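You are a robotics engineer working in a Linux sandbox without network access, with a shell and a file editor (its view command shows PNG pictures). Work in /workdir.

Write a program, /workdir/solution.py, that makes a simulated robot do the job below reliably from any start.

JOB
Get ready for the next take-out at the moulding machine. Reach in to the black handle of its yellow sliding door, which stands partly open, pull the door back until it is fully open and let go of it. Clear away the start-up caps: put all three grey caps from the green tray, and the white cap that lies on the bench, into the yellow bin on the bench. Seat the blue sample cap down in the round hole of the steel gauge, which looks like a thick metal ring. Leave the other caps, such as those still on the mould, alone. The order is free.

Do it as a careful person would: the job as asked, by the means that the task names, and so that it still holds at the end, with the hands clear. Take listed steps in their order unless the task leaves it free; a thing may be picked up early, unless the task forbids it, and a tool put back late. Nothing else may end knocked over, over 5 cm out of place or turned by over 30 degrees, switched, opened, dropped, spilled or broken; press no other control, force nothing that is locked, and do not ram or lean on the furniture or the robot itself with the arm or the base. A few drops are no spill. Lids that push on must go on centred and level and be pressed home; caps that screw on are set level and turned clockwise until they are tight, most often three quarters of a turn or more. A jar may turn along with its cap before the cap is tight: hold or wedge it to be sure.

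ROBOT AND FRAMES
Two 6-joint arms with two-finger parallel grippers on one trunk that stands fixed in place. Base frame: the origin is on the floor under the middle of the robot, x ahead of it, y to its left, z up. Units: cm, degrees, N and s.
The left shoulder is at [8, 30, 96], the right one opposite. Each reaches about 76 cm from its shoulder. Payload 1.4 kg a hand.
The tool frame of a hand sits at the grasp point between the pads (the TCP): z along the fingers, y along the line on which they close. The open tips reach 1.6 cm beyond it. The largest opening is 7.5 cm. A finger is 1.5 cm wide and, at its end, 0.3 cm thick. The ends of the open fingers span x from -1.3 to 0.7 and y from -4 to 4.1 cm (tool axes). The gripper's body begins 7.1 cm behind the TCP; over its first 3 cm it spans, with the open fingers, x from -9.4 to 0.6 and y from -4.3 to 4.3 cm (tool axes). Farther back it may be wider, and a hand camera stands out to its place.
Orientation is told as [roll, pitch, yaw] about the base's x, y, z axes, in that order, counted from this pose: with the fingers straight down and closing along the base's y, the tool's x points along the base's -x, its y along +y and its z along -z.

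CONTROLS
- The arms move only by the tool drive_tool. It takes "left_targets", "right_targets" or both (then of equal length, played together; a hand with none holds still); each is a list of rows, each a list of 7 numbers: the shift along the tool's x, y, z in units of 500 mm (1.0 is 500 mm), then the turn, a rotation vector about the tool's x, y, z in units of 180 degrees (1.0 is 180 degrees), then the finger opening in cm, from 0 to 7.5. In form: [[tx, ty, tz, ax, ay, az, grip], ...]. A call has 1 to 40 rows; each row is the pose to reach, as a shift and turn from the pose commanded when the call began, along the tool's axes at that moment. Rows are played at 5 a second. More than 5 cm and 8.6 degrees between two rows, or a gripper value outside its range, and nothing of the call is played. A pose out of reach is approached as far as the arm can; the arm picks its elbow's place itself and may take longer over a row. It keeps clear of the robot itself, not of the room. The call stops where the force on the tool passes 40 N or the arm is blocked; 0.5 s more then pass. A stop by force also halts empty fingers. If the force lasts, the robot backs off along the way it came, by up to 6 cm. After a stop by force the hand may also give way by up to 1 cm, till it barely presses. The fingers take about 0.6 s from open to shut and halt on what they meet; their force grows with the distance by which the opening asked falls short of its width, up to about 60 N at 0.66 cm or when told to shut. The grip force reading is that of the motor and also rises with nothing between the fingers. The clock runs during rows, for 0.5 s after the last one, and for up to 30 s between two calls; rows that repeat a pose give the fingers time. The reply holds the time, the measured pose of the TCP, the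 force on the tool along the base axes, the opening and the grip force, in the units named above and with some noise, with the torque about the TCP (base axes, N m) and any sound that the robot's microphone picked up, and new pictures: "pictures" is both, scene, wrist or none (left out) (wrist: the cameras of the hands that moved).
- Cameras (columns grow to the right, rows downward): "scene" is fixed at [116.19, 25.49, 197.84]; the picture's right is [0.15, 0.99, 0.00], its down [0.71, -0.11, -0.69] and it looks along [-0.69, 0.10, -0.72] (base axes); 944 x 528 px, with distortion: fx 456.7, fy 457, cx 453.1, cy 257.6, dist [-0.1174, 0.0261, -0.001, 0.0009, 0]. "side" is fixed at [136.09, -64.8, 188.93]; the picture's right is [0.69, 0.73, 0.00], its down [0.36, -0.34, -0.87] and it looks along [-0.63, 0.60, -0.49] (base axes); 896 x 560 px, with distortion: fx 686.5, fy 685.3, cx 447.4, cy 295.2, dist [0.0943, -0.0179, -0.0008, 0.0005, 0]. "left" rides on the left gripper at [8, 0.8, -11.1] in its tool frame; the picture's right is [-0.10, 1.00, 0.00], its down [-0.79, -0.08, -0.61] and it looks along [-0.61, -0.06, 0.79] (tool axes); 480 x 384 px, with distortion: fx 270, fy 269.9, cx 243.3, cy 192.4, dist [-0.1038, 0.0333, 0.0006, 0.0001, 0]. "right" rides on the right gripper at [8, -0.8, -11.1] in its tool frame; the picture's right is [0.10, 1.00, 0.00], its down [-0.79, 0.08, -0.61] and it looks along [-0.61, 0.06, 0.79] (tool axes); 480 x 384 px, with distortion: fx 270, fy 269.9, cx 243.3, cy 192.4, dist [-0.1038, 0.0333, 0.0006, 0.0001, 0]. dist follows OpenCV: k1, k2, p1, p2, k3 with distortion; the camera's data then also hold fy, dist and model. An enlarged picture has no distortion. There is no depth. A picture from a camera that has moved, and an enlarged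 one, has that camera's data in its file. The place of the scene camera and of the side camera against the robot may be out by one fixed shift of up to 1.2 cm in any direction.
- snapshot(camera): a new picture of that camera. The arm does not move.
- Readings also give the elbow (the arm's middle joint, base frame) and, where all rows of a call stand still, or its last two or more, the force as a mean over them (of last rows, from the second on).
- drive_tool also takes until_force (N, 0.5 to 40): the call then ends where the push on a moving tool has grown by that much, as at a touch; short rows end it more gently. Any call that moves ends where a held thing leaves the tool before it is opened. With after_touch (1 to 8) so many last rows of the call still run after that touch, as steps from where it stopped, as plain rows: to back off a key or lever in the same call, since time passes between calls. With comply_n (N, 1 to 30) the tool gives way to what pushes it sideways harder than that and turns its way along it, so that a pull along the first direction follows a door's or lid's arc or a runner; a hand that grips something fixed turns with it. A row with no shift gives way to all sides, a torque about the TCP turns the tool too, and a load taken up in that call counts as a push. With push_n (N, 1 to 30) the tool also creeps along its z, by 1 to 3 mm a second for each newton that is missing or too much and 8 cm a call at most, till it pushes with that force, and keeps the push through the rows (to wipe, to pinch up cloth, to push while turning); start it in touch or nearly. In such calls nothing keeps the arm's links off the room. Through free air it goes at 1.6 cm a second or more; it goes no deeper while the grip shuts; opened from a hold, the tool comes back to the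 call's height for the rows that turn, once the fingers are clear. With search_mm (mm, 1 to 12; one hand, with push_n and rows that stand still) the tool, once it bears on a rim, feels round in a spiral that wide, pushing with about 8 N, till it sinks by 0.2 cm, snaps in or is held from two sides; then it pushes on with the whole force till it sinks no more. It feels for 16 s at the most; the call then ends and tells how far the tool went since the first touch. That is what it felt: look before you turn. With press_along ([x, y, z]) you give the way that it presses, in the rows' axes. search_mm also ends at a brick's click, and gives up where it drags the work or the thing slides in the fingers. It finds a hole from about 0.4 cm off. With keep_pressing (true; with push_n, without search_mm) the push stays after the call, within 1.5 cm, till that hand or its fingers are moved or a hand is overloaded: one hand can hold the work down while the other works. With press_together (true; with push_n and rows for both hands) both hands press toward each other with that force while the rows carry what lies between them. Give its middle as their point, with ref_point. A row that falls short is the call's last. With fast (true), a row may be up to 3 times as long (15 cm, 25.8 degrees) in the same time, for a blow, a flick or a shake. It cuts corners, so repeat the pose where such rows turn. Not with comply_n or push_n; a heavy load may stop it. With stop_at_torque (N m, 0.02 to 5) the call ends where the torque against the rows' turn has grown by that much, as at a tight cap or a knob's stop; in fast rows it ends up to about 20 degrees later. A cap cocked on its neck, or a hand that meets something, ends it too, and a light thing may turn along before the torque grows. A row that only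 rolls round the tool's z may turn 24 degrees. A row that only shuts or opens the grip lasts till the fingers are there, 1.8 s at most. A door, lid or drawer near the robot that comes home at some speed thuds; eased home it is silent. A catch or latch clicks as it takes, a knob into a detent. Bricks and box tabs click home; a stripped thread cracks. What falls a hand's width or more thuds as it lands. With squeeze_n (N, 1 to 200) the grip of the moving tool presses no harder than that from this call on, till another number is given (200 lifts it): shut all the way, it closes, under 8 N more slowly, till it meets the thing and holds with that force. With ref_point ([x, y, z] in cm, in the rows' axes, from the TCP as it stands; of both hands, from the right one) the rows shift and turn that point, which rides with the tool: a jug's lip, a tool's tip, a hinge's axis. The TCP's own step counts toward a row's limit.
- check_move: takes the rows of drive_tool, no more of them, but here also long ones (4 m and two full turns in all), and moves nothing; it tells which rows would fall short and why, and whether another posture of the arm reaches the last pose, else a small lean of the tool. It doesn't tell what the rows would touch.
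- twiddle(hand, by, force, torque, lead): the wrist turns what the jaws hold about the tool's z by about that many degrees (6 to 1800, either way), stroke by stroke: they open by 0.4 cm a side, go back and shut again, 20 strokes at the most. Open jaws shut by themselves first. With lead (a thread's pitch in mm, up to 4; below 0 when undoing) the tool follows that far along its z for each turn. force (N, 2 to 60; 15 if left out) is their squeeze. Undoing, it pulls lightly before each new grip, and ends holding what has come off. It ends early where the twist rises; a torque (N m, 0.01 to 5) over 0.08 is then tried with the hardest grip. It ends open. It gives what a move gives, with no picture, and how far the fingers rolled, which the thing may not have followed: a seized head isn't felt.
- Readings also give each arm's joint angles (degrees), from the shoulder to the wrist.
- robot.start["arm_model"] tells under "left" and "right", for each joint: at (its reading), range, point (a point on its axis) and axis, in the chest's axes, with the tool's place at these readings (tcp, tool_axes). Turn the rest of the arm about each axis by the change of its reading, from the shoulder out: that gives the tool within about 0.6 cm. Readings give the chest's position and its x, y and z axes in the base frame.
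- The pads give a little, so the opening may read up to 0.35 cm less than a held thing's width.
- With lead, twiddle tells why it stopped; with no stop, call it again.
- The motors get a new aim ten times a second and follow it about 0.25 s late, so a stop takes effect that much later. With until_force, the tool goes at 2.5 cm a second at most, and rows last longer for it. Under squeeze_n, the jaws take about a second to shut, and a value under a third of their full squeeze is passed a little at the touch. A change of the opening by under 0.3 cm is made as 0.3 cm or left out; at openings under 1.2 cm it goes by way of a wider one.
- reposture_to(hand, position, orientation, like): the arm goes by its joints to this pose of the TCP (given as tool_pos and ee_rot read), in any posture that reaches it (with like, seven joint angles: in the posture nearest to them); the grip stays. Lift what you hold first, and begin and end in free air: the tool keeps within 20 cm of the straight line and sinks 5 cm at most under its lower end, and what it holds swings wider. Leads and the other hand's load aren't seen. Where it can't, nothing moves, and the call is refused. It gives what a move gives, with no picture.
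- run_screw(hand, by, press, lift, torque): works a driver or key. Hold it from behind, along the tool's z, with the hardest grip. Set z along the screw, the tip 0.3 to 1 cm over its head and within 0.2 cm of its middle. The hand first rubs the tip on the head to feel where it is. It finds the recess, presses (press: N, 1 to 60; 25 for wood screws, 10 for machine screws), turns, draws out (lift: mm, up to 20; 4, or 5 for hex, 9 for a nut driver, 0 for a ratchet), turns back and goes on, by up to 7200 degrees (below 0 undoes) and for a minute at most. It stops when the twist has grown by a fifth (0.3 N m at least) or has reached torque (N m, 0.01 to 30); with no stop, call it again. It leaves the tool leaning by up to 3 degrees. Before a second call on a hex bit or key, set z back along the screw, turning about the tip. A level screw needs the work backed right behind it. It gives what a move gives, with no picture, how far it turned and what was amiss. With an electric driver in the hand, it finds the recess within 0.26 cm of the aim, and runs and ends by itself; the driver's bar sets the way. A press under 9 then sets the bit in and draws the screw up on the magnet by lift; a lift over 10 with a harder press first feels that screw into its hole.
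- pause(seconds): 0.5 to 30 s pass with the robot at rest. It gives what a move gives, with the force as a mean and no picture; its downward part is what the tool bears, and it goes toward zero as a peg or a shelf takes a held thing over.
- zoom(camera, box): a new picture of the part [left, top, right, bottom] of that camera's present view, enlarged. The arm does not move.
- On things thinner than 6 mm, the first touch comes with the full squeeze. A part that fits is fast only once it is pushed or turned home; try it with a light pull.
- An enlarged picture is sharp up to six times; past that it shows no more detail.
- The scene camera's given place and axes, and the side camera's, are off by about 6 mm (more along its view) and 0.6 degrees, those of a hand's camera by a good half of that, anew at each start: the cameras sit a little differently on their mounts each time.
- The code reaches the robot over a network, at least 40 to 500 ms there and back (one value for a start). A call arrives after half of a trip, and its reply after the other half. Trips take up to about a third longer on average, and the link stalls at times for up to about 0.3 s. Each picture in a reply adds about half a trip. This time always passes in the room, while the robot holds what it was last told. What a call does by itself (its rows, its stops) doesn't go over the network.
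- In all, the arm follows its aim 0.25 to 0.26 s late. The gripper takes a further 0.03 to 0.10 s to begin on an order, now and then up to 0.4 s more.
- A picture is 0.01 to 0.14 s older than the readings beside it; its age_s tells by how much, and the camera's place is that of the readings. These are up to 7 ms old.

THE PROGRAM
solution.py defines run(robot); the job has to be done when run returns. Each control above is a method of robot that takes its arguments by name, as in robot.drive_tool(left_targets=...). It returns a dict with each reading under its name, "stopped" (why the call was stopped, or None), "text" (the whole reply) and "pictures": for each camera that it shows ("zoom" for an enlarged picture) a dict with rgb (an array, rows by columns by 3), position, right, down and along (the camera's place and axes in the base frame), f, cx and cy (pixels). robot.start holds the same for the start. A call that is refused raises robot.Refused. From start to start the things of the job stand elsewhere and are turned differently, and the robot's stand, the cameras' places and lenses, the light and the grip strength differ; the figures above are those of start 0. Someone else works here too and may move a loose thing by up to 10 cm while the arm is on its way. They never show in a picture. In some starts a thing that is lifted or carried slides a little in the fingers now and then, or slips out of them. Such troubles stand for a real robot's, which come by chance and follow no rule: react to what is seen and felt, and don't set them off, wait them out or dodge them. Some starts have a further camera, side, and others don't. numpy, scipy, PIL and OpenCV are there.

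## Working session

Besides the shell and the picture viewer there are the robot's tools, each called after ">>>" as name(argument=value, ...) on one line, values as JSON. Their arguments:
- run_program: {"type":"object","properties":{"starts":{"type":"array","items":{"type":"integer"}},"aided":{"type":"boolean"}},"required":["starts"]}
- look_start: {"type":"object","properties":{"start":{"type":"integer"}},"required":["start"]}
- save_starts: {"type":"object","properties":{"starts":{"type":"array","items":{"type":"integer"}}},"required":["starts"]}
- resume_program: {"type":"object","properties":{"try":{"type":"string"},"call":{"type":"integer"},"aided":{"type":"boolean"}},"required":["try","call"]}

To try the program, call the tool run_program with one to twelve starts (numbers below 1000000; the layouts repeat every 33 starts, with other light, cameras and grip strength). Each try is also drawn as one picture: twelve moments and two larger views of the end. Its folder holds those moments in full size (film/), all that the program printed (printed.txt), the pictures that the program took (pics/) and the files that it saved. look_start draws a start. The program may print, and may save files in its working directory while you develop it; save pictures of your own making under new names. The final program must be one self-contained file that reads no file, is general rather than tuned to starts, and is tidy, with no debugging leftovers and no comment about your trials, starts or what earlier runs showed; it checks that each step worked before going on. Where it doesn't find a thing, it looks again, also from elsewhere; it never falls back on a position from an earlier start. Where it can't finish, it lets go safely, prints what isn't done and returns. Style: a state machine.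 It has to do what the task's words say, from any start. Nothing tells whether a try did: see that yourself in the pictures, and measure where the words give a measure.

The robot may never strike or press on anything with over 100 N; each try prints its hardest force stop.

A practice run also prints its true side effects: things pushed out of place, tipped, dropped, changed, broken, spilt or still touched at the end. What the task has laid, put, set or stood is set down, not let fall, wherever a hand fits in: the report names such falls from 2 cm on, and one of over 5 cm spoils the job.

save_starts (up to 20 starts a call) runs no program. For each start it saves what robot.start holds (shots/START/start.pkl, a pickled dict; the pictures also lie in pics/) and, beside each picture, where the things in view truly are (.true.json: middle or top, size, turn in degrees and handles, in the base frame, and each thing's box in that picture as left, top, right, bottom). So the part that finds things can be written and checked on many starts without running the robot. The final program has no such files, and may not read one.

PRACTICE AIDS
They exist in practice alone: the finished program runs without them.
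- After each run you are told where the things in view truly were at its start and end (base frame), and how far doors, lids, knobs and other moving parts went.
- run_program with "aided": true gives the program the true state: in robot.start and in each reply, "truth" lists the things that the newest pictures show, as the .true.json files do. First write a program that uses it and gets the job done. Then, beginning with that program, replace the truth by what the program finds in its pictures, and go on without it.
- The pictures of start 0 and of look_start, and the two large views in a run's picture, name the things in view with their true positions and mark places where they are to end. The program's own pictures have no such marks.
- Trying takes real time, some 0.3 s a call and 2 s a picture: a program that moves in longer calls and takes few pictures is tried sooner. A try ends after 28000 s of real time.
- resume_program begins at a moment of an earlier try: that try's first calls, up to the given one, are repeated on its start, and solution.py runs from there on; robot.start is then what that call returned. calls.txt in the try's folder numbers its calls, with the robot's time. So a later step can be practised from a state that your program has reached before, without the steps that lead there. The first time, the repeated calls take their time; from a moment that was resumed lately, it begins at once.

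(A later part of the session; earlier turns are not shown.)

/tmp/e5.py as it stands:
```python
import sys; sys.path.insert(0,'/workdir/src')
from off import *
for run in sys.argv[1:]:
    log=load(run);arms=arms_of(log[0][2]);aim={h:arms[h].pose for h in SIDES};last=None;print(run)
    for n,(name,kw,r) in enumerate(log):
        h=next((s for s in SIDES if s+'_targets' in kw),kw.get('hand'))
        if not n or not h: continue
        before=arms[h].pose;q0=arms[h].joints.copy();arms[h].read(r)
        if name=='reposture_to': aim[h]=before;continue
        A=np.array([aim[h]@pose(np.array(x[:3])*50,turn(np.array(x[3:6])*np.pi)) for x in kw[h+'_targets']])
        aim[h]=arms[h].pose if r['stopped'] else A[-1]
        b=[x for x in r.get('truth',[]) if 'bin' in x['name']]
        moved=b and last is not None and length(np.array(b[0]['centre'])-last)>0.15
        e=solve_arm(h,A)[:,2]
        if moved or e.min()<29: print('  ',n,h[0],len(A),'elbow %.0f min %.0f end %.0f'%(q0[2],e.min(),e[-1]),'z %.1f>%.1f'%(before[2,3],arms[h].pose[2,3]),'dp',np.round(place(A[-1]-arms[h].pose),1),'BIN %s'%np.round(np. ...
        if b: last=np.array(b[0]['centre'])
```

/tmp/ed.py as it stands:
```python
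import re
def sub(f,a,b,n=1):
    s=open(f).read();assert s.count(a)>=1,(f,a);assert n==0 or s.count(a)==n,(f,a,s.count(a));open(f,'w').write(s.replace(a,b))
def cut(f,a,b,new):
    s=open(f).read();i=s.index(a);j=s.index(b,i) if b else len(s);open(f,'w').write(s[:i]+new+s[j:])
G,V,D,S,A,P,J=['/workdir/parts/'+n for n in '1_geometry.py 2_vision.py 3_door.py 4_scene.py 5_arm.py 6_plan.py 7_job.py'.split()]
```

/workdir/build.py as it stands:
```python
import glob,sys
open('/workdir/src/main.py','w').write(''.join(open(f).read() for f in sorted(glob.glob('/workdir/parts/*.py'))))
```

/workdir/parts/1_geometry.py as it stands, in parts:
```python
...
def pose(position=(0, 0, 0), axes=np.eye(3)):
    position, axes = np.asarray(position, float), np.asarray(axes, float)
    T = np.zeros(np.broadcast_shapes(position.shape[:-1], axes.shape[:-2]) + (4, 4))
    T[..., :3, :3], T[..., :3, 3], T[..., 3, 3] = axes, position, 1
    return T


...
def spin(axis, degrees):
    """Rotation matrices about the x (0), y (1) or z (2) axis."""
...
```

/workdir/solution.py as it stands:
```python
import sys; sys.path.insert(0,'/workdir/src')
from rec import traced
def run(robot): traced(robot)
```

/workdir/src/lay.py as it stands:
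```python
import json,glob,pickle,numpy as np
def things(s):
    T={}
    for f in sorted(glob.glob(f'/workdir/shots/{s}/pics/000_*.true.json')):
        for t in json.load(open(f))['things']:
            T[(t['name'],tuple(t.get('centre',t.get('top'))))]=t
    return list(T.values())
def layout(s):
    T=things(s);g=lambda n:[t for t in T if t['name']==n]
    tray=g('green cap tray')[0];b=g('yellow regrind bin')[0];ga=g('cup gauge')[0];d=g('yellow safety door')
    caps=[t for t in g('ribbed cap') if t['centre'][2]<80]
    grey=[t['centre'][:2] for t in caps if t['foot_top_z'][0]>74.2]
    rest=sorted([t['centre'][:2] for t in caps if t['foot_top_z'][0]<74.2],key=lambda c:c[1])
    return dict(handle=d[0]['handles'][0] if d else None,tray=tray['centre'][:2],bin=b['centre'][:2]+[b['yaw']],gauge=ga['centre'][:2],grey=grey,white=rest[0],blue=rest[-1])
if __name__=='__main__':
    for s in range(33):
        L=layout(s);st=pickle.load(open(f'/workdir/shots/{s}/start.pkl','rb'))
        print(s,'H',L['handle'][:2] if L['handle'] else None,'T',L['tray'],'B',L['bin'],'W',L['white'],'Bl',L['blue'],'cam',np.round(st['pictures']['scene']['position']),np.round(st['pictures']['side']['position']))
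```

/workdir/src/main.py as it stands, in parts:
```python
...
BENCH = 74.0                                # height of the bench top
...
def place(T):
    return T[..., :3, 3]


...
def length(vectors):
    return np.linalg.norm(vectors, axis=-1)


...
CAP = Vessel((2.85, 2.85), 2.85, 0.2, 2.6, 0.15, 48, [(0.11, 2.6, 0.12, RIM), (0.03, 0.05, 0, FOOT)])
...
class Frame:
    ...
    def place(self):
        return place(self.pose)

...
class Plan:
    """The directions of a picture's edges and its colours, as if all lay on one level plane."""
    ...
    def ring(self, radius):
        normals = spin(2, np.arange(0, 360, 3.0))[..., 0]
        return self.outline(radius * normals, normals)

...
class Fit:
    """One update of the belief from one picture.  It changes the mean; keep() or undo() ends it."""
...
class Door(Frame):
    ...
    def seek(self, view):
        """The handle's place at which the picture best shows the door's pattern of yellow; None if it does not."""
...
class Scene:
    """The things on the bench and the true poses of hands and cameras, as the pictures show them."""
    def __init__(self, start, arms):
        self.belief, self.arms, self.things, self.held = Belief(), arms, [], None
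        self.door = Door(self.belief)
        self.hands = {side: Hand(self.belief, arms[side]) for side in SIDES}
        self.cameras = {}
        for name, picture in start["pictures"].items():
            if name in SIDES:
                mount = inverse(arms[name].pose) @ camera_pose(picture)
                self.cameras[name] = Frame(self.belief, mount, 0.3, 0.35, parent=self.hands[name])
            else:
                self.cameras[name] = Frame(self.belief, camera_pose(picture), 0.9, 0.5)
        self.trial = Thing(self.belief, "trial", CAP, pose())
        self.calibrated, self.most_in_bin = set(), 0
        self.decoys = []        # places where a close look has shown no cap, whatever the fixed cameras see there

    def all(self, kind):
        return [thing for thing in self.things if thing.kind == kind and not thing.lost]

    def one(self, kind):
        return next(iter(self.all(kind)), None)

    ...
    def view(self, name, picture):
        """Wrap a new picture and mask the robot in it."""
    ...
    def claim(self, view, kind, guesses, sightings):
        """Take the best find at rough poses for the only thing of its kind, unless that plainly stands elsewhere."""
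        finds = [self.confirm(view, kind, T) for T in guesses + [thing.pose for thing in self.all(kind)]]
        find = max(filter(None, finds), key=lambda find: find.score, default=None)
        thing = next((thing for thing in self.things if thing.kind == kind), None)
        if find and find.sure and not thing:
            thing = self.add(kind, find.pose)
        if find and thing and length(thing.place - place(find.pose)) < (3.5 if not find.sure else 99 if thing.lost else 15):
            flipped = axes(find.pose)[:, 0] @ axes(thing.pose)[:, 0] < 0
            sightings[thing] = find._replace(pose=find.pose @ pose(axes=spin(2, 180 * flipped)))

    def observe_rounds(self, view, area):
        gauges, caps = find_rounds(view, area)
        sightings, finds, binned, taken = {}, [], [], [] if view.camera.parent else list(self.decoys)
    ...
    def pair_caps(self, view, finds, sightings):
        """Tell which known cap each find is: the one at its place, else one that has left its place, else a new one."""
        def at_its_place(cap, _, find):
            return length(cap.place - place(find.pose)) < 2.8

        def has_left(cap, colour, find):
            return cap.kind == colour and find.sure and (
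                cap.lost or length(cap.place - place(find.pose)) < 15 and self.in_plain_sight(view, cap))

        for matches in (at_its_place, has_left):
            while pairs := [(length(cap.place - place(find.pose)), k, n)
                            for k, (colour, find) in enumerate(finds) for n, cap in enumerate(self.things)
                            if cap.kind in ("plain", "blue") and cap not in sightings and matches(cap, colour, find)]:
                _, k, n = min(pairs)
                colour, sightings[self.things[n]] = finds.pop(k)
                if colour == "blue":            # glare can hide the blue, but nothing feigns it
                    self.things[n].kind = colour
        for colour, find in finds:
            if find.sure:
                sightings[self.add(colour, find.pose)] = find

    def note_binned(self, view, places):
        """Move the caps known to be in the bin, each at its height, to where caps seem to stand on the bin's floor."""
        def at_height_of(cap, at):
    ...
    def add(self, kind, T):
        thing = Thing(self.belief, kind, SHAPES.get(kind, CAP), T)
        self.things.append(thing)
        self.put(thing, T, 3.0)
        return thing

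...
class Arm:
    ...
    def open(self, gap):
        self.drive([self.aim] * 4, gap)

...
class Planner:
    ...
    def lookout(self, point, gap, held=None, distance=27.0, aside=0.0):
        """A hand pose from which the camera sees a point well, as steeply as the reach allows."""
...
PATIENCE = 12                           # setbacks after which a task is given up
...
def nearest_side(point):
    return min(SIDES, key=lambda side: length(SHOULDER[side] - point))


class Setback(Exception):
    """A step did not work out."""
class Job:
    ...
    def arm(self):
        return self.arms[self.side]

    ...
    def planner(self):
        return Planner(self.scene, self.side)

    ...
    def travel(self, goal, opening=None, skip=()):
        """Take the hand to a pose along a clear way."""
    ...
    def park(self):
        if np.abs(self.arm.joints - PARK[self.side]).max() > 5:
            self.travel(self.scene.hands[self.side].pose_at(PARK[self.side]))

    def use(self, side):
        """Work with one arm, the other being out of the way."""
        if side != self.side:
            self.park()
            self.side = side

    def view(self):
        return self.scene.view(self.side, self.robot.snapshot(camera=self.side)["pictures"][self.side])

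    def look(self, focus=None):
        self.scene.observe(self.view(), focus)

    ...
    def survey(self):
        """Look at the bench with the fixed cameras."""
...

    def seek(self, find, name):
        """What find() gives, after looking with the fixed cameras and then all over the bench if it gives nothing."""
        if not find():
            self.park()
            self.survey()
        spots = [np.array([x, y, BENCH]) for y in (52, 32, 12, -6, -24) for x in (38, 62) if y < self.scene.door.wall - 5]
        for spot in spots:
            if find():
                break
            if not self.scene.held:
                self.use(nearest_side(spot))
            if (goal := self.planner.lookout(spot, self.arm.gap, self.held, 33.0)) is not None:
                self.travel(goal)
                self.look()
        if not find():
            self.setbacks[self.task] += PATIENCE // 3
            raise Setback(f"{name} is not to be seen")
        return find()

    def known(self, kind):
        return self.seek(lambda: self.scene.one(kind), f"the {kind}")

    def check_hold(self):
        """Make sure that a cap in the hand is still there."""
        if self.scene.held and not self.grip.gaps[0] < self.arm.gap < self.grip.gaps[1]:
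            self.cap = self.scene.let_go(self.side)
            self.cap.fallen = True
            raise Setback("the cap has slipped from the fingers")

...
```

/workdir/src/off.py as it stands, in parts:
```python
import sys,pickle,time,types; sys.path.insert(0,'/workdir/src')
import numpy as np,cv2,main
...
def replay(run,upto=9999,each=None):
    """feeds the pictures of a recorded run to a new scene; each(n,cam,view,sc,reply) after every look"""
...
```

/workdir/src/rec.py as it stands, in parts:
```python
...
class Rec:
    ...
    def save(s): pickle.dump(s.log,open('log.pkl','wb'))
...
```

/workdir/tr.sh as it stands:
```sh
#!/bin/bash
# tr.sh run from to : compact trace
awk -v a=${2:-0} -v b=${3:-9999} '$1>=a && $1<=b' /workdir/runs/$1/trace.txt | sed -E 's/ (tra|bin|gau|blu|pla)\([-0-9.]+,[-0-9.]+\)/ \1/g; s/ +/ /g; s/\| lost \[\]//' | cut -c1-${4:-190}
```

```bash
cd /workdir; export OMP_NUM_THREADS=1 OPENBLAS_NUM_THREADS=1; ./tr.sh 035_start385 0 130 170 | cut -c1-170; python3 /tmp/e5.py 035_start385 035_start332
```

```text
 0 0 look tra bin gau pla pla pla pla  inbin 0
 0 0 look tra bin gau pla pla pla pla  inbin 0
 0 0 look bin  inbin 0
 0 0 look tra gau pla pla pla  inbin 0
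 0 0 find_door right
 5 18 door True was [ 90. 80. 124.7] now [ 49.65 64.61 122.04] true [[49.2, 65.3, 122.2]] hand [ 35.56 26.36 113.68] [42, 65, 1]
 5 18 find_start_up_cap left
 5 18 pick_start_up_cap left
 7 28 look tra bin gau pla*(54.4,37.4)err(0.47,-0.35) pla pla  inbin 0
 9 36 look tra bin pla*(54.4,37.6)err(0.47,-0.25) pla pla  inbin 0
 12 46 deliver left
 14 50 look bin*(75.8,5.9)err(-0.01,-0.17)  inbin 0 held True [ 0.05 -2.69 0.81] tilt 6
 16 56 look bin*(75.9,5.7)err(0.08,-0.37)  inbin 0 held True [ 0.04 -2.68 0.8 ] tilt 34
 17 61 release left [73.46 6.25 80.45] [-19, 60, 9] gap 0.42 cap z 79.61 tilt 28
 20 68 look bin  inbin 0
 20 68 find_start_up_cap left
 20 68 pick_start_up_cap left
 22 78 look tra bin gau pla*(48.2,30.8)err(0.57,-0.18) pla  inbin 0
 24 85 look tra bin pla pla*(48.1,30.9)err(0.53,-0.14) pla  inbin 0
 27 94 deliver left
 29 99 look bin*(75.9,5.9)err(0.21,-0.16)  inbin 0 held True [ 0.32 -2.72 1.38] tilt 7
 31 104 look bin*(76.0,5.9)err(0.31,-0.21)  inbin 0 held True [ 0.34 -2.7 1.35] tilt 32
 32 110 release left [73.77 6.66 80.68] [-18, 60, 9] gap 0.34 cap z 79.29 tilt 27
 35 116 look bin  inbin 0
 35 116 find_start_up_cap left
 35 116 pick_start_up_cap left
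 37 127 look tra bin gau pla*(47.9,37.3)err(0.53,-0.18)  inbin 0
 39 132 look tra bin gau pla*(47.9,37.3)err(0.54,-0.19)  inbin 0
 42 141 deliver left
 44 148 look bin*(75.8,6.0)err(0.13,-0.14)  inbin 1 held True [-0.02 2.66 1.33] tilt 26
 46 156 look tra bin*(75.9,6.0)err(0.21,-0.14)  inbin 1 held True [-0.11 2.67 1.43] tilt 49
 47 163 release left [69.92 4.88 82.94] [64, 10, -41] gap 0.31 cap z 80.14 tilt 39
 50 169 look tra bin  inbin 1
 50 169 find_start_up_cap left
 50 169 pick_start_up_cap left
 52 188 look bin pla*(41.8,-0.8)err(0.49,-0.10)  inbin 1
 54 193 look bin pla*(41.8,-0.8)err(0.46,-0.12)  inbin 1
 57 202 deliver left
 59 208 look bin*(76.0,6.2)err(0.26,0.06)  inbin 1 held True [-0.02 -2.67 1.3 ] tilt 27
 61 216 look bin*(75.9,5.9)err(0.23,-0.22)  inbin 1 held True [-0.01 -2.7 1.22] tilt 49
 62 223 SETBACK the cap does not get down into the bin [71.05 5.79 84.76] gap 0.31
 62 223 recover left
 64 228 deliver left
 67 239 look bin*(75.9,6.2)err(0.24,0.13)  inbin 1 held True [-0. -2.67 1.23] tilt 26
 69 247 look bin*(76.1,6.2)err(0.43,0.14)  inbin 1 held True [-0.03 -2.7 1.21] tilt 52
 70 254 release left [73. 11.08 83.01] [-118, 3, 42] gap 0.31 cap z 80.29 tilt 41
 73 260 look bin  inbin 2
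 73 260 find_start_up_cap left
 73 260 pick_sample left
 75 269 look tra bin gau  inbin 2
 76 269 look tra bin gau  inbin 2
 78 277 look tra gau  inbin 2
 80 282 look tra gau  inbin 2
 82 286 look tra bin gau  inbin 2
 84 292 look tra bin gau  inbin 2
 86 297 look tra  inbin 2
 88 302 look tra bin  inbin 2
 91 315 look  inbin 2
 93 319 look tra bin  inbin 2
 95 324 look tra  inbin 2
 97 329 look bin  inbin 2
 97 329 SETBACK the blue is not to be seen [ 53.43 -24.48 93.96] gap 7.5
 97 329 recover right
 98 332 pick_sample right
100 338 look tra bin gau blu  inbin 2
101 338 look tra bin gau blu  inbin 2
103 347 look tra gau blu*(47.3,61.1)err(0.50,-0.17)  inbin 2
105 352 look blu*(47.0,61.3)err(0.24,-0.03)  inbin 2
108 362 offer_sample left
110 366 look tra gau*(59.8,50.7)err(0.44,-0.27)  inbin 2 held True [ 0.29 -0.01 1.66] tilt 6
112 371 look tra gau*(59.7,50.8)err(0.32,-0.20)  inbin 2 held True [0.27 0.01 1.7 ] tilt 25
112 371 blue-gauge [-0.21 -0.54 5.81] tilt 25.3 true [-0.2 -0.6 5.8] 25 gauge [59.4, 51.0, 75.0] F [ 0.6 -0.1 1.3]
112 371 insert_sample left
114 374 look tra gau*(59.8,50.8)err(0.43,-0.16)  inbin 2 held True [0.25 0. 1.73] tilt 25
114 374 blue-gauge [-0.26 -0.19 3.82] tilt 25.1 true [-0.2 -0.3 3.8] 25 gauge [59.4, 51.0, 75.0] F [-0.4 -0.1 1.9]
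118 386 look gau*(59.4,51.0)err(0.25,-0.21)  inbin 2 held True [0.23 0.01 1.74] tilt 1
118 386 blue-gauge [0.07 0.16 0.37] tilt 0.7 true [-0.1 0. 0.5] 1 gauge [59.2, 51.2, 75.0] F [-0.4 0.9 3.9]
119 389 release left [58.95 50.85 77.77] [35, 30, 1] gap 5.63 cap z 76.14 tilt 1
121 394 check_sample left
122 394 look tra gau*(59.6,51.0)err(0.38,-0.19) blu  inbin 2
122 394 blue-gauge [-0.04 0.02 0.12] tilt 0.3 true [0. 0. 0.1] 0 gauge [59.2, 51.2, 75.0] F [ 0.1 -0.1 -2.4]
124 397 look tra gau*(59.5,51.0)err(0.27,-0.22) blu  inbin 2
124 397 blue-gauge [0.02 0.07 0.06] tilt 0.8 true [0. 0. 0.1] 0 gauge [59.2, 51.2, 75.0] F [ 4.1 0.7 -0.5]
124 397 grip_handle left
126 404 door True was [ 49.41 64.72 121.67] now [ 49.36 64.5 121.76] true [[49.2, 65.3, 122.2]] hand [ 40.88 50.69 122.18] [61, 90, 0]
128 406 door True was [ 49.36 64.5 121.76] now [ 49.1 64.65 121.8 ] true [[49.2, 65.3, 122.2]] hand [ 45.73 58.14 121.5 ] [60, 89, 0]
130 413 pull_door left
035_start385
   17 l 17 elbow 36 min 28 end 28 z 92.0>80.4 dp [-0.1 -0.1 -0.5] 
   18 l 4 elbow 30 min 28 end 28 z 80.4>80.5 dp [-0.1 -0.2 -0.5] 
   32 l 17 elbow 35 min 29 end 29 z 92.2>80.6 dp [-0.2 -0.1 -0.8] 
   33 l 4 elbow 29 min 29 end 29 z 80.6>80.4 dp [-0.1  0.1 -0.5] 
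   47 l 17 elbow 42 min 29 end 29 z 94.4>82.9 dp [-0.2 -0.  -0.9] 
   48 l 4 elbow 29 min 29 end 29 z 82.9>82.9 dp [-0.2 -0.1 -0.9] 
   62 l 17 elbow 42 min 29 end 29 z 94.3>84.8 dp [-0.8  0.2 -2.6] 
   63 l 7 elbow 29 min 29 end 29 z 84.8>84.8 dp [ 0.  -0.1 -0.1] 
   70 l 17 elbow 42 min 29 end 29 z 94.9>83.0 dp [ 0.   0.  -0.2] 
   71 l 4 elbow 29 min 29 end 29 z 83.0>83.0 dp [ 0.   0.1 -0.3] 
035_start332
   12 r 10 elbow 40 min 29 end 29 z 80.9>76.2 dp [-0.2  0.  -0.8] 
   13 r 2 elbow 31 min 29 end 29 z 76.2>76.3 dp [-0.2 -0.  -0.9] 
   14 r 2 elbow 31 min 29 end 29 z 76.3>76.0 dp [-0.2 -0.1 -0.7] 
   15 r 5 elbow 29 min 29 end 29 z 76.0>75.9 dp [-0.2 -0.1 -0.5] 
   38 r 17 elbow 34 min 29 end 29 z 90.2>77.9 dp [-0.1  0.2 -0.2] 
   39 r 4 elbow 27 min 29 end 29 z 77.9>77.9 dp [-0.2  0.1 -0.3] 
   40 r 16 elbow 26 min 29 end 34 z 77.9>88.0 dp [ 0.1  0.   0.5] BIN [-0.9  0.1  0. ]
```

```bash
cd /workdir; ls runs/035_start385/pics | grep png | sed -n '24,50p' | tr '\n' ' '; cat mont.py; python3 - <<'E'
from PIL import Image
import glob
fs=[sorted(glob.glob(f'/workdir/runs/035_start385/pics/{n:03d}_*.png'))[0] for n in (75,76,78,80,100,101)]
W=Image.new('RGB',(1500,800))
for k,f in enumerate(fs):
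    im=Image.open(f);im.thumbnail((500,400));W.paste(im,(k%3*500,k//3*400));print(f,Image.open(f).size)
W.save('/workdir/v/m385.png')
E
```

```text
084_left.png 091_left.png 094_left.png 098_left.png 101_zoom.png 102_zoom.png 105_left.png 107_left.png 109_left.png 111_left.png 114_left.png 116_left.png 120_right.png 122_right.png 125_right.png 127_right.png 130_zoom.png 131_zoom.png 134_left.png 136_left.png 142_left.png 144_left.png 146_left.png 151_left.png 155_left.png 157_left.png 159_left.png import cv2,numpy as np,sys
def mont(files,out,cols,w=None,labels=None):
    ims=[cv2.imread(f) if isinstance(f,str) else f for f in files]
    w=w or max(i.shape[1] for i in ims)
    ims=[cv2.resize(i,(w,int(i.shape[0]*w/i.shape[1])),interpolation=cv2.INTER_AREA if i.shape[1]>w else cv2.INTER_CUBIC) for i in ims]
    h=max(i.shape[0] for i in ims)
    ims=[np.vstack([i,np.zeros((h-i.shape[0],w,3),np.uint8)]) for i in ims]
    for k,(i,f) in enumerate(zip(ims,files)):
        lab=labels[k] if labels else (f.split('/')[-1][:-4] if isinstance(f,str) else str(k))
        cv2.putText(i,lab,(4,16),0,0.5,(0,0,255),1)
    while len(ims)%cols: ims.append(ims[0]*0)
    cv2.imwrite(out,np.vstack([np.hstack(ims[i:i+cols]) for i in range(0,len(ims),cols)]))
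if __name__=='__main__':
    mont(sys.argv[4:],sys.argv[1],int(sys.argv[2]),int(sys.argv[3]))Traceback (most recent call last):
  File "<stdin>", line 3, in <module>
IndexError: list index out of range
```

```bash
cd /workdir/runs/035_start385/pics; python3 /workdir/mont.py /workdir/v/m385.png 3 500 101_zoom.png 102_zoom.png 105_left.png 107_left.png 130_zoom.png 131_zoom.png 000_scene.png 000_side.png 134_left.png
```

```text
(no output)
```

View /workdir/v/m385.png

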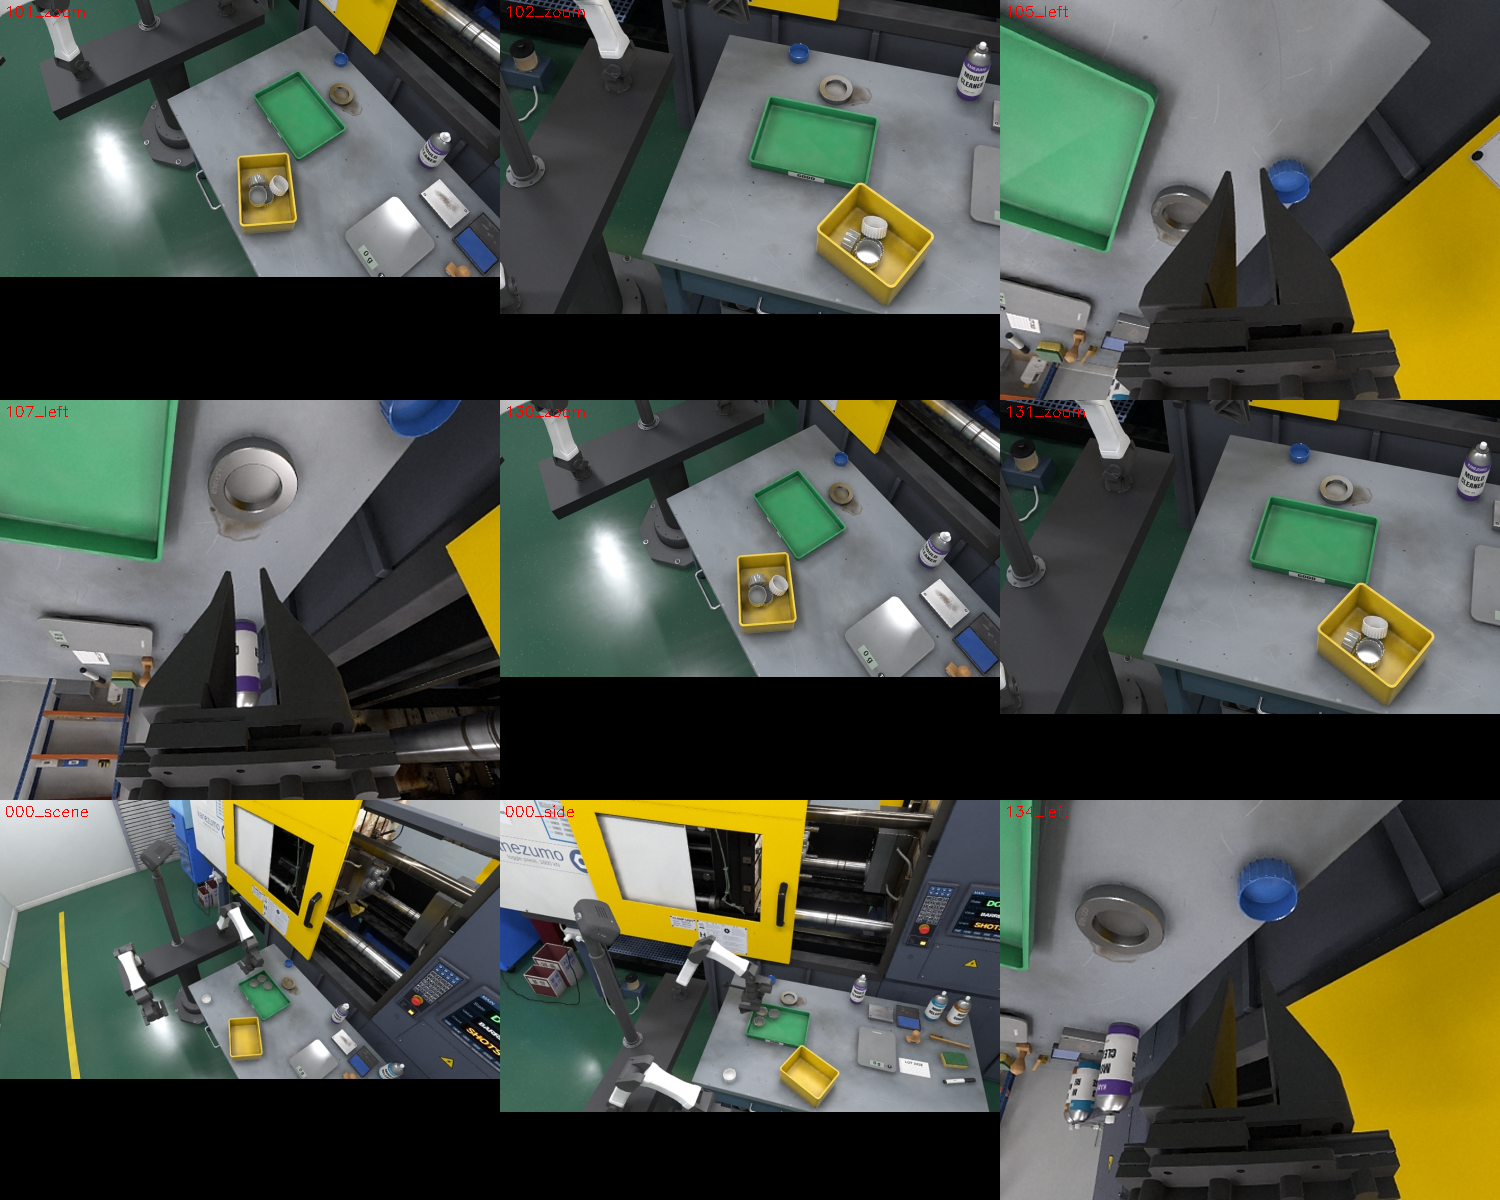

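```bash
cd /workdir; export OMP_NUM_THREADS=1 OPENBLAS_NUM_THREADS=1; cat src/off.py | sed -n 1,22p; sed -n 48,70p src/off.py; cat > /tmp/e6.py <<'E'
import sys; sys.path.insert(0,'/workdir/src')
from off import *
import main
run=sys.argv[1];at=np.array([46.8,61.3])
fr=main.find_rounds
def fr2(view,area):
    g,c=fr(view,area)
    top,foot=(Plan(view,BENCH+z,area,0.25) for z in (CAP.height+0.2,0.25))
    s=top.ring(2.75)*0.75+foot.ring(2.78)*0.25;i,j=((at-top.corner)/0.25).astype(int)
    if 8<i<s.shape[0] and 8<j<s.shape[1]: print('   cand',[np.round(x,1) for x in c if length(x-at)<3],'score %.2f'%s[i-8:i+8,j-8:j+8].max(),'n',len(c),area)
    return g,c
main.find_rounds=fr2
cf=Scene.confirm
und=Fit.undo
def undo(s):
    s.view.lastfit=s;s.view.lastpose=s.things[0].place;und(s)
Fit.undo=undo
def cf2(s,view,kind,T):
    r=cf(s,view,kind,T)
    if length(place(T)[:2]-at)<3 and hasattr(view,'lastfit'):
        f=view.lastfit;sight=place(view.camera.pose)-place(T)
        print('   confirm',kind,np.round(place(T),1),np.round(view.lastpose,1),'q %.2f share %.2f steep %.2f'%(f.quality.get(s.trial,-1),f.share.get(s.trial,-1),sight[2]/length(sight)),r and r.sure)
    return r
Scene.confirm=cf2
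replay(run,101,lambda n,cam,v,sc,r:print(n,cam,bool(sc.one('blue'))) if n>70 else None)
E
python3 /tmp/e6.py 035_start385 2>&1 | tail -60
```

```text
import sys,pickle,time,types; sys.path.insert(0,'/workdir/src')
import numpy as np,cv2,main
from main import *
from lay import layout
from mont import mont
from rec import draw,angles
np.set_printoptions(precision=2,suppress=True,linewidth=170,sign=' ')
def arms_of(st): return {h:Arm(types.SimpleNamespace(start=st),h) for h in SIDES}
def errors(sc,L):
    true={'tray':[L['tray']],'bin':[L['bin'][:2]],'gauge':[L['gauge']],'blue':[L['blue']],'plain':L['grey']+[L['white']]}
    out=[];E=[]
    for k,P in true.items():
        got=[t.place[:2] for t in sc.all(k)]
        for p in P:
            e=min([g-p for g in got],key=np.linalg.norm,default=np.array([99,99.]))
            if length(e)>3.5: out.append('MISS '+k)
            else:E.append(e)
        out+=['FALSE %s %s'%(k,g) for g in got if min(length(g-np.array(P)))>3.5]
    E=np.array(E) if E else np.zeros((1,2))
    return out,E.mean(0),length(E-E.mean(0)).max()
def load(run): return pickle.load(open(f'/workdir/runs/{run}/log.pkl','rb'))
def start(s): return pickle.load(open(f'/workdir/shots/{s}/start.pkl','rb'))
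                    if b and b.holds(c.place) and c.kind=='plain': sc.leave_in_bin(c,c.place)
                elif 'squeeze_n' in kw and H[2,3]<85 and (.1<g<1.4 or 4.8<g<6.2) and not sc.held:
                    c=min([t for t in sc.things if t.shape is CAP and t.kind!='binned'],key=lambda t:length(t.place-place(H))+9*t.lost)
                    a=carry(inverse(H),c.place[None])[0,1];sc.take(c,h,0 if g>3 else 2.75*np.sign(a));hs=h
        for cam,p in r.get('pictures',{}).items():
            cam=kw['camera'] if cam=='zoom' else cam
            if n==upto: return sc,cam,p,r
            v=sc.view(cam,p)
            if cam in SIDES and sc.hands[cam].pose[2,3]>108 and sc.hands[cam].pose[2,2]>-.55:
                if sc.door.observe(v):
                    for t in sc.things:t.lost|=t.place[1]>sc.door.wall-2
            else:
                sc.observe(v)
                if each: each(n,cam,v,sc,r)
    return sc
NAMES={'tray':'green cap tray','bin':'yellow regrind bin','gauge':'cup gauge'}
def true_of(t,truth): return min([x for x in truth if x['name']==NAMES.get(t.kind,'ribbed cap')],key=lambda x:length(np.array(x['centre'])-t.place),default=None)
   cand [array([ 48.8,  60.2])] score 0.58 n 12 [ 22.  88. -40.  72.]
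   confirm blue [ 48.8  60.2  74. ] [ 48.7  60.3  74. ] q 0.62 share 1.00 steep 0.80 False
   cand [] score 0.29 n 11 [ 22.  88. -40.  72.]
   cand [] score 0.00 n 12 [ 22.    76.54 -13.88  72.  ]
   cand [] score 0.03 n 15 [22.   87.71 -9.17 65.61]
   cand [] score 0.00 n 4 [ 22.    88.    12.47  65.6 ]
   cand [] score 0.00 n 17 [ 22.    83.87 -14.2   65.67]
   cand [] score 0.00 n 2 [ 22.    81.78   6.91  65.66]
   cand [array([ 47.2,  60.3])] score 0.48 n 11 [22.   83.75 -9.22 65.67]
   confirm blue [ 47.2  60.3  74. ] [ 47.3  61.   74. ] q 0.68 share 0.44 steep 0.72 None
   cand [] score 0.00 n 3 [ 22.    82.29 -10.41  65.66]
   cand [] score 0.00 n 1 [ 22.    88.   -27.52  62.48]
   cand [] score 0.00 n 9 [ 23.57  88.   -27.16  62.84]
   cand [] score 0.00 n 1 [ 22.    88.   -27.63  62.37]
   cand [] score 0.00 n 1 [ 25.11  88.   -22.76  65.75]
   cand [] score 0.00 n 6 [ 25.04  88.   -22.91  65.75]
73 left False
   cand [array([ 47.5,  60.8]), array([ 48.5,  59.5])] score 0.72 n 11 [ 22.    88.   -40.    65.75]
   confirm blue [ 47.5  60.8  74. ] [ 47.4  61.1  74. ] q 0.69 share 1.00 steep 0.80 False
   confirm blue [ 48.5  59.5  74. ] [ 48.5  59.6  74. ] q 0.55 share 1.00 steep 0.80 None
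75 scene False
   cand [array([ 47.5,  60.5]), array([ 47.8,  59.5])] score 0.68 n 16 [ 22.    88.   -40.    65.77]
   confirm blue [ 47.5  60.5  74. ] [ 47.5  60.9  74. ] q 0.65 share 1.00 steep 0.74 False
   confirm blue [ 47.8  59.5  74. ] [ 47.9  58.8  74. ] q 0.53 share 1.00 steep 0.75 None
76 side False
   cand [array([ 47. ,  60.9]), array([ 46. ,  60.1]), array([ 45. ,  59.9])] score 0.71 n 5 [ 22.    73.8    0.86  65.77]
   confirm blue [ 47.   60.9  74. ] [ 47.2  61.   74. ] q 0.79 share 0.60 steep 0.79 False
   confirm blue [ 46.   60.1  74. ] [ 46.2  60.   74. ] q 0.44 share 0.65 steep 0.81 None
   confirm blue [ 45.   59.9  74. ] [ 45.6  60.1  74. ] q 0.34 share 0.73 steep 0.82 None
78 left False
   cand [array([ 47.5,  60.9])] score 0.55 n 5 [22.   87.41 -1.05 65.77]
   confirm blue [ 47.5  60.9  74. ] [ 47.4  61.1  74. ] q 0.90 share 0.52 steep 0.82 False
80 left False
   cand [array([ 47. ,  60.4])] score 0.68 n 4 [ 22.    73.43 -13.33  65.78]
   confirm blue [ 47.   60.4  74. ] [ 47.3  61.   74. ] q 0.75 share 0.65 steep 0.67 False
82 left False
   cand [] score 0.00 n 4 [ 22.    88.   -13.73  65.76]
84 left False
   cand [] score 0.00 n 0 [ 22.    73.45 -27.48  62.52]
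86 left False
   cand [] score 0.00 n 0 [ 22.    87.19 -26.99  63.01]
88 left False
91 right False
93 right False
95 right False
97 right False
   cand [array([ 47.5,  60.8]), array([ 48.8,  59.5]), array([ 47.8,  59.8]), array([ 48.5,  60.5])] score 0.73 n 14 [ 22.    88.   -40.    65.73]
   confirm gauge [ 47.8  60.2  74. ] [ 48.   60.1  74. ] q 0.62 share 1.00 steep 0.80 False
   confirm blue [ 47.5  60.8  74. ] [ 47.3  61.   74. ] q 0.72 share 1.00 steep 0.80 True
   confirm blue [ 48.8  59.5  74. ] [ 48.6  59.6  74. ] q 0.50 share 1.00 steep 0.80 None
   confirm blue [ 47.8  59.8  74. ] [ 47.5  60.8  74. ] q 0.77 share 1.00 steep 0.80 True
   confirm blue [ 48.5  60.5  74. ] [ 47.6  61.1  74. ] q 0.71 share 1.00 steep 0.80 True
100 scene True
```

```bash
cd /workdir; export OMP_NUM_THREADS=1 OPENBLAS_NUM_THREADS=1; python3 - <<'E'
import sys;sys.path.insert(0,'/tmp')
from ed import *
sub(S,'''whatever the fixed cameras see there
''','''whatever the fixed cameras see there
        self.hints = []         # places where a picture may have shown a thing, but not surely
''')
sub(S,'''            if find.sure:
                sightings[self.add(colour, find.pose)] = find
''','''            if find.sure:
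                sightings[self.add(colour, find.pose)] = find
            else:
                self.hints.append(place(find.pose))
''')
sub(S,'''            sightings[thing] = find._replace(pose=find.pose @ pose(axes=spin(2, 180 * flipped)))
''','''            sightings[thing] = find._replace(pose=find.pose @ pose(axes=spin(2, 180 * flipped)))
        elif find and not self.one(kind):
            self.hints.append(place(find.pose))
''')
cut(J,"    def seek(self, find, name):","    def check_hold(self):",'''    def seek(self, find, name):
        """What find() gives.  Until it gives something, look: with the fixed cameras, at any hint, all over the bench."""
        hints, visited = self.scene.hints, []
        if not find():
            self.park()
            hints.clear()
            self.survey()
        grid = [np.array([x, y, BENCH]) for y in (52, 32, 12, -6, -24) for x in (38, 62) if y < self.scene.door.wall - 5]
        while not find():
            spot = next((spot for spot in hints[:8] + grid if all(length(spot - other) > 4 for other in visited)), None)
            if spot is None:
                self.setbacks[self.task] += PATIENCE // 3
                raise Setback(f"{name} is not to be seen")
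            visited.append(spot)
            if not self.scene.held:
                self.use(nearest_side(spot))
            if (goal := self.planner.lookout(spot, self.arm.gap, self.held, 33.0)) is not None:
                self.travel(goal)
                self.look()
        return find()

    def known(self, kind):
        return self.seek(lambda: self.scene.one(kind), "the blue cap" if kind == "blue" else f"the {kind}")

''')
E
python3 build.py; cat > /tmp/e7.py <<'E'
import sys; sys.path.insert(0,'/workdir/src')
from off import *
for run in sys.argv[1:]:
    out=[];cnt=[0]
    def each(n,cam,v,sc,r):
        cnt[0]+=1
        if sc.hints: out.append((n,cam,[np.round(h[:2]).astype(int).tolist() for h in sc.hints]))
        sc.hints.clear()
    replay(run,9999,each);print(run,cnt[0],out,flush=True)
E
nproc; (for r in 035_start385 035_start392 035_start388 029_start226 022_start34 022_start38; do python3 /tmp/e7.py $r 2>&1 | tail -2 & done; wait)
```

```text
1
035_start388 35 [(7, 'scene', [[64, 11], [57, 4], [63, 11], [65, 34], [22, 6]]), (8, 'side', [[22, 7]]), (24, 'right', [[83, 22]]), (51, 'right', [[71, -24]]), (112, 'left', [[82, 26]]), (167, 'side', [[22, 8]])]
029_start226 32 [(7, 'left', [[52, 44], [33, 25]]), (9, 'left', [[64, 19], [75, 38]])]
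022_start34 30 []
022_start38 32 [(7, 'left', [[31, 36], [42, 20], [39, -6]]), (24, 'left', [[39, -5]]), (51, 'left', [[38, -5]]), (55, 'left', [[39, -5]])]
035_start392 39 [(7, 'left', [[84, 41], [32, 25]]), (43, 'left', [[64, 12]]), (96, 'right', [[45, -20]]), (123, 'left', [[78, 39]])]
035_start385 46 [(7, 'left', [[49, 60]]), (75, 'scene', [[47, 61]]), (76, 'side', [[48, 61]]), (78, 'left', [[47, 61]]), (80, 'left', [[47, 61]]), (82, 'left', [[47, 61]])]
```

```bash
cd /workdir; export OMP_NUM_THREADS=1 OPENBLAS_NUM_THREADS=1; python3 build.py; grep -n "hints\|slackened\|STEADY_ELBOW" src/main.py | cut -c1-160; cp src/main.py solution.py; python3 -c "import solution; print('imports ok')"; rm -rf __pycache__; wc -l solution.py; ls runs | sed 's/_.*//' | uniq | tail -3
```

```text
98:FOREARM_BEND, STEADY_ELBOW = 13.76, 29.0
134:def slackened(q):
137:    return q + np.maximum(STEADY_ELBOW - q[..., 2:3], 0) * (0, -share, 1, share - 1, 0, 0)
873:        self.hints = []         # places where a picture may have shown a thing, but not surely
978:            self.hints.append(place(find.pose))
1022:                self.hints.append(place(find.pose))
1207:            leg = np.vstack([path[-1], np.clip(slackened(leg), JOINT_LOW, JOINT_HIGH)])
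1712:        hints, visited = self.scene.hints, []
1715:            hints.clear()
1719:            spot = next((spot for spot in hints[:8] + grid if all(length(spot - other) > 4 for other in visited)), None)
imports ok
2112 solution.py
033
034
035
```

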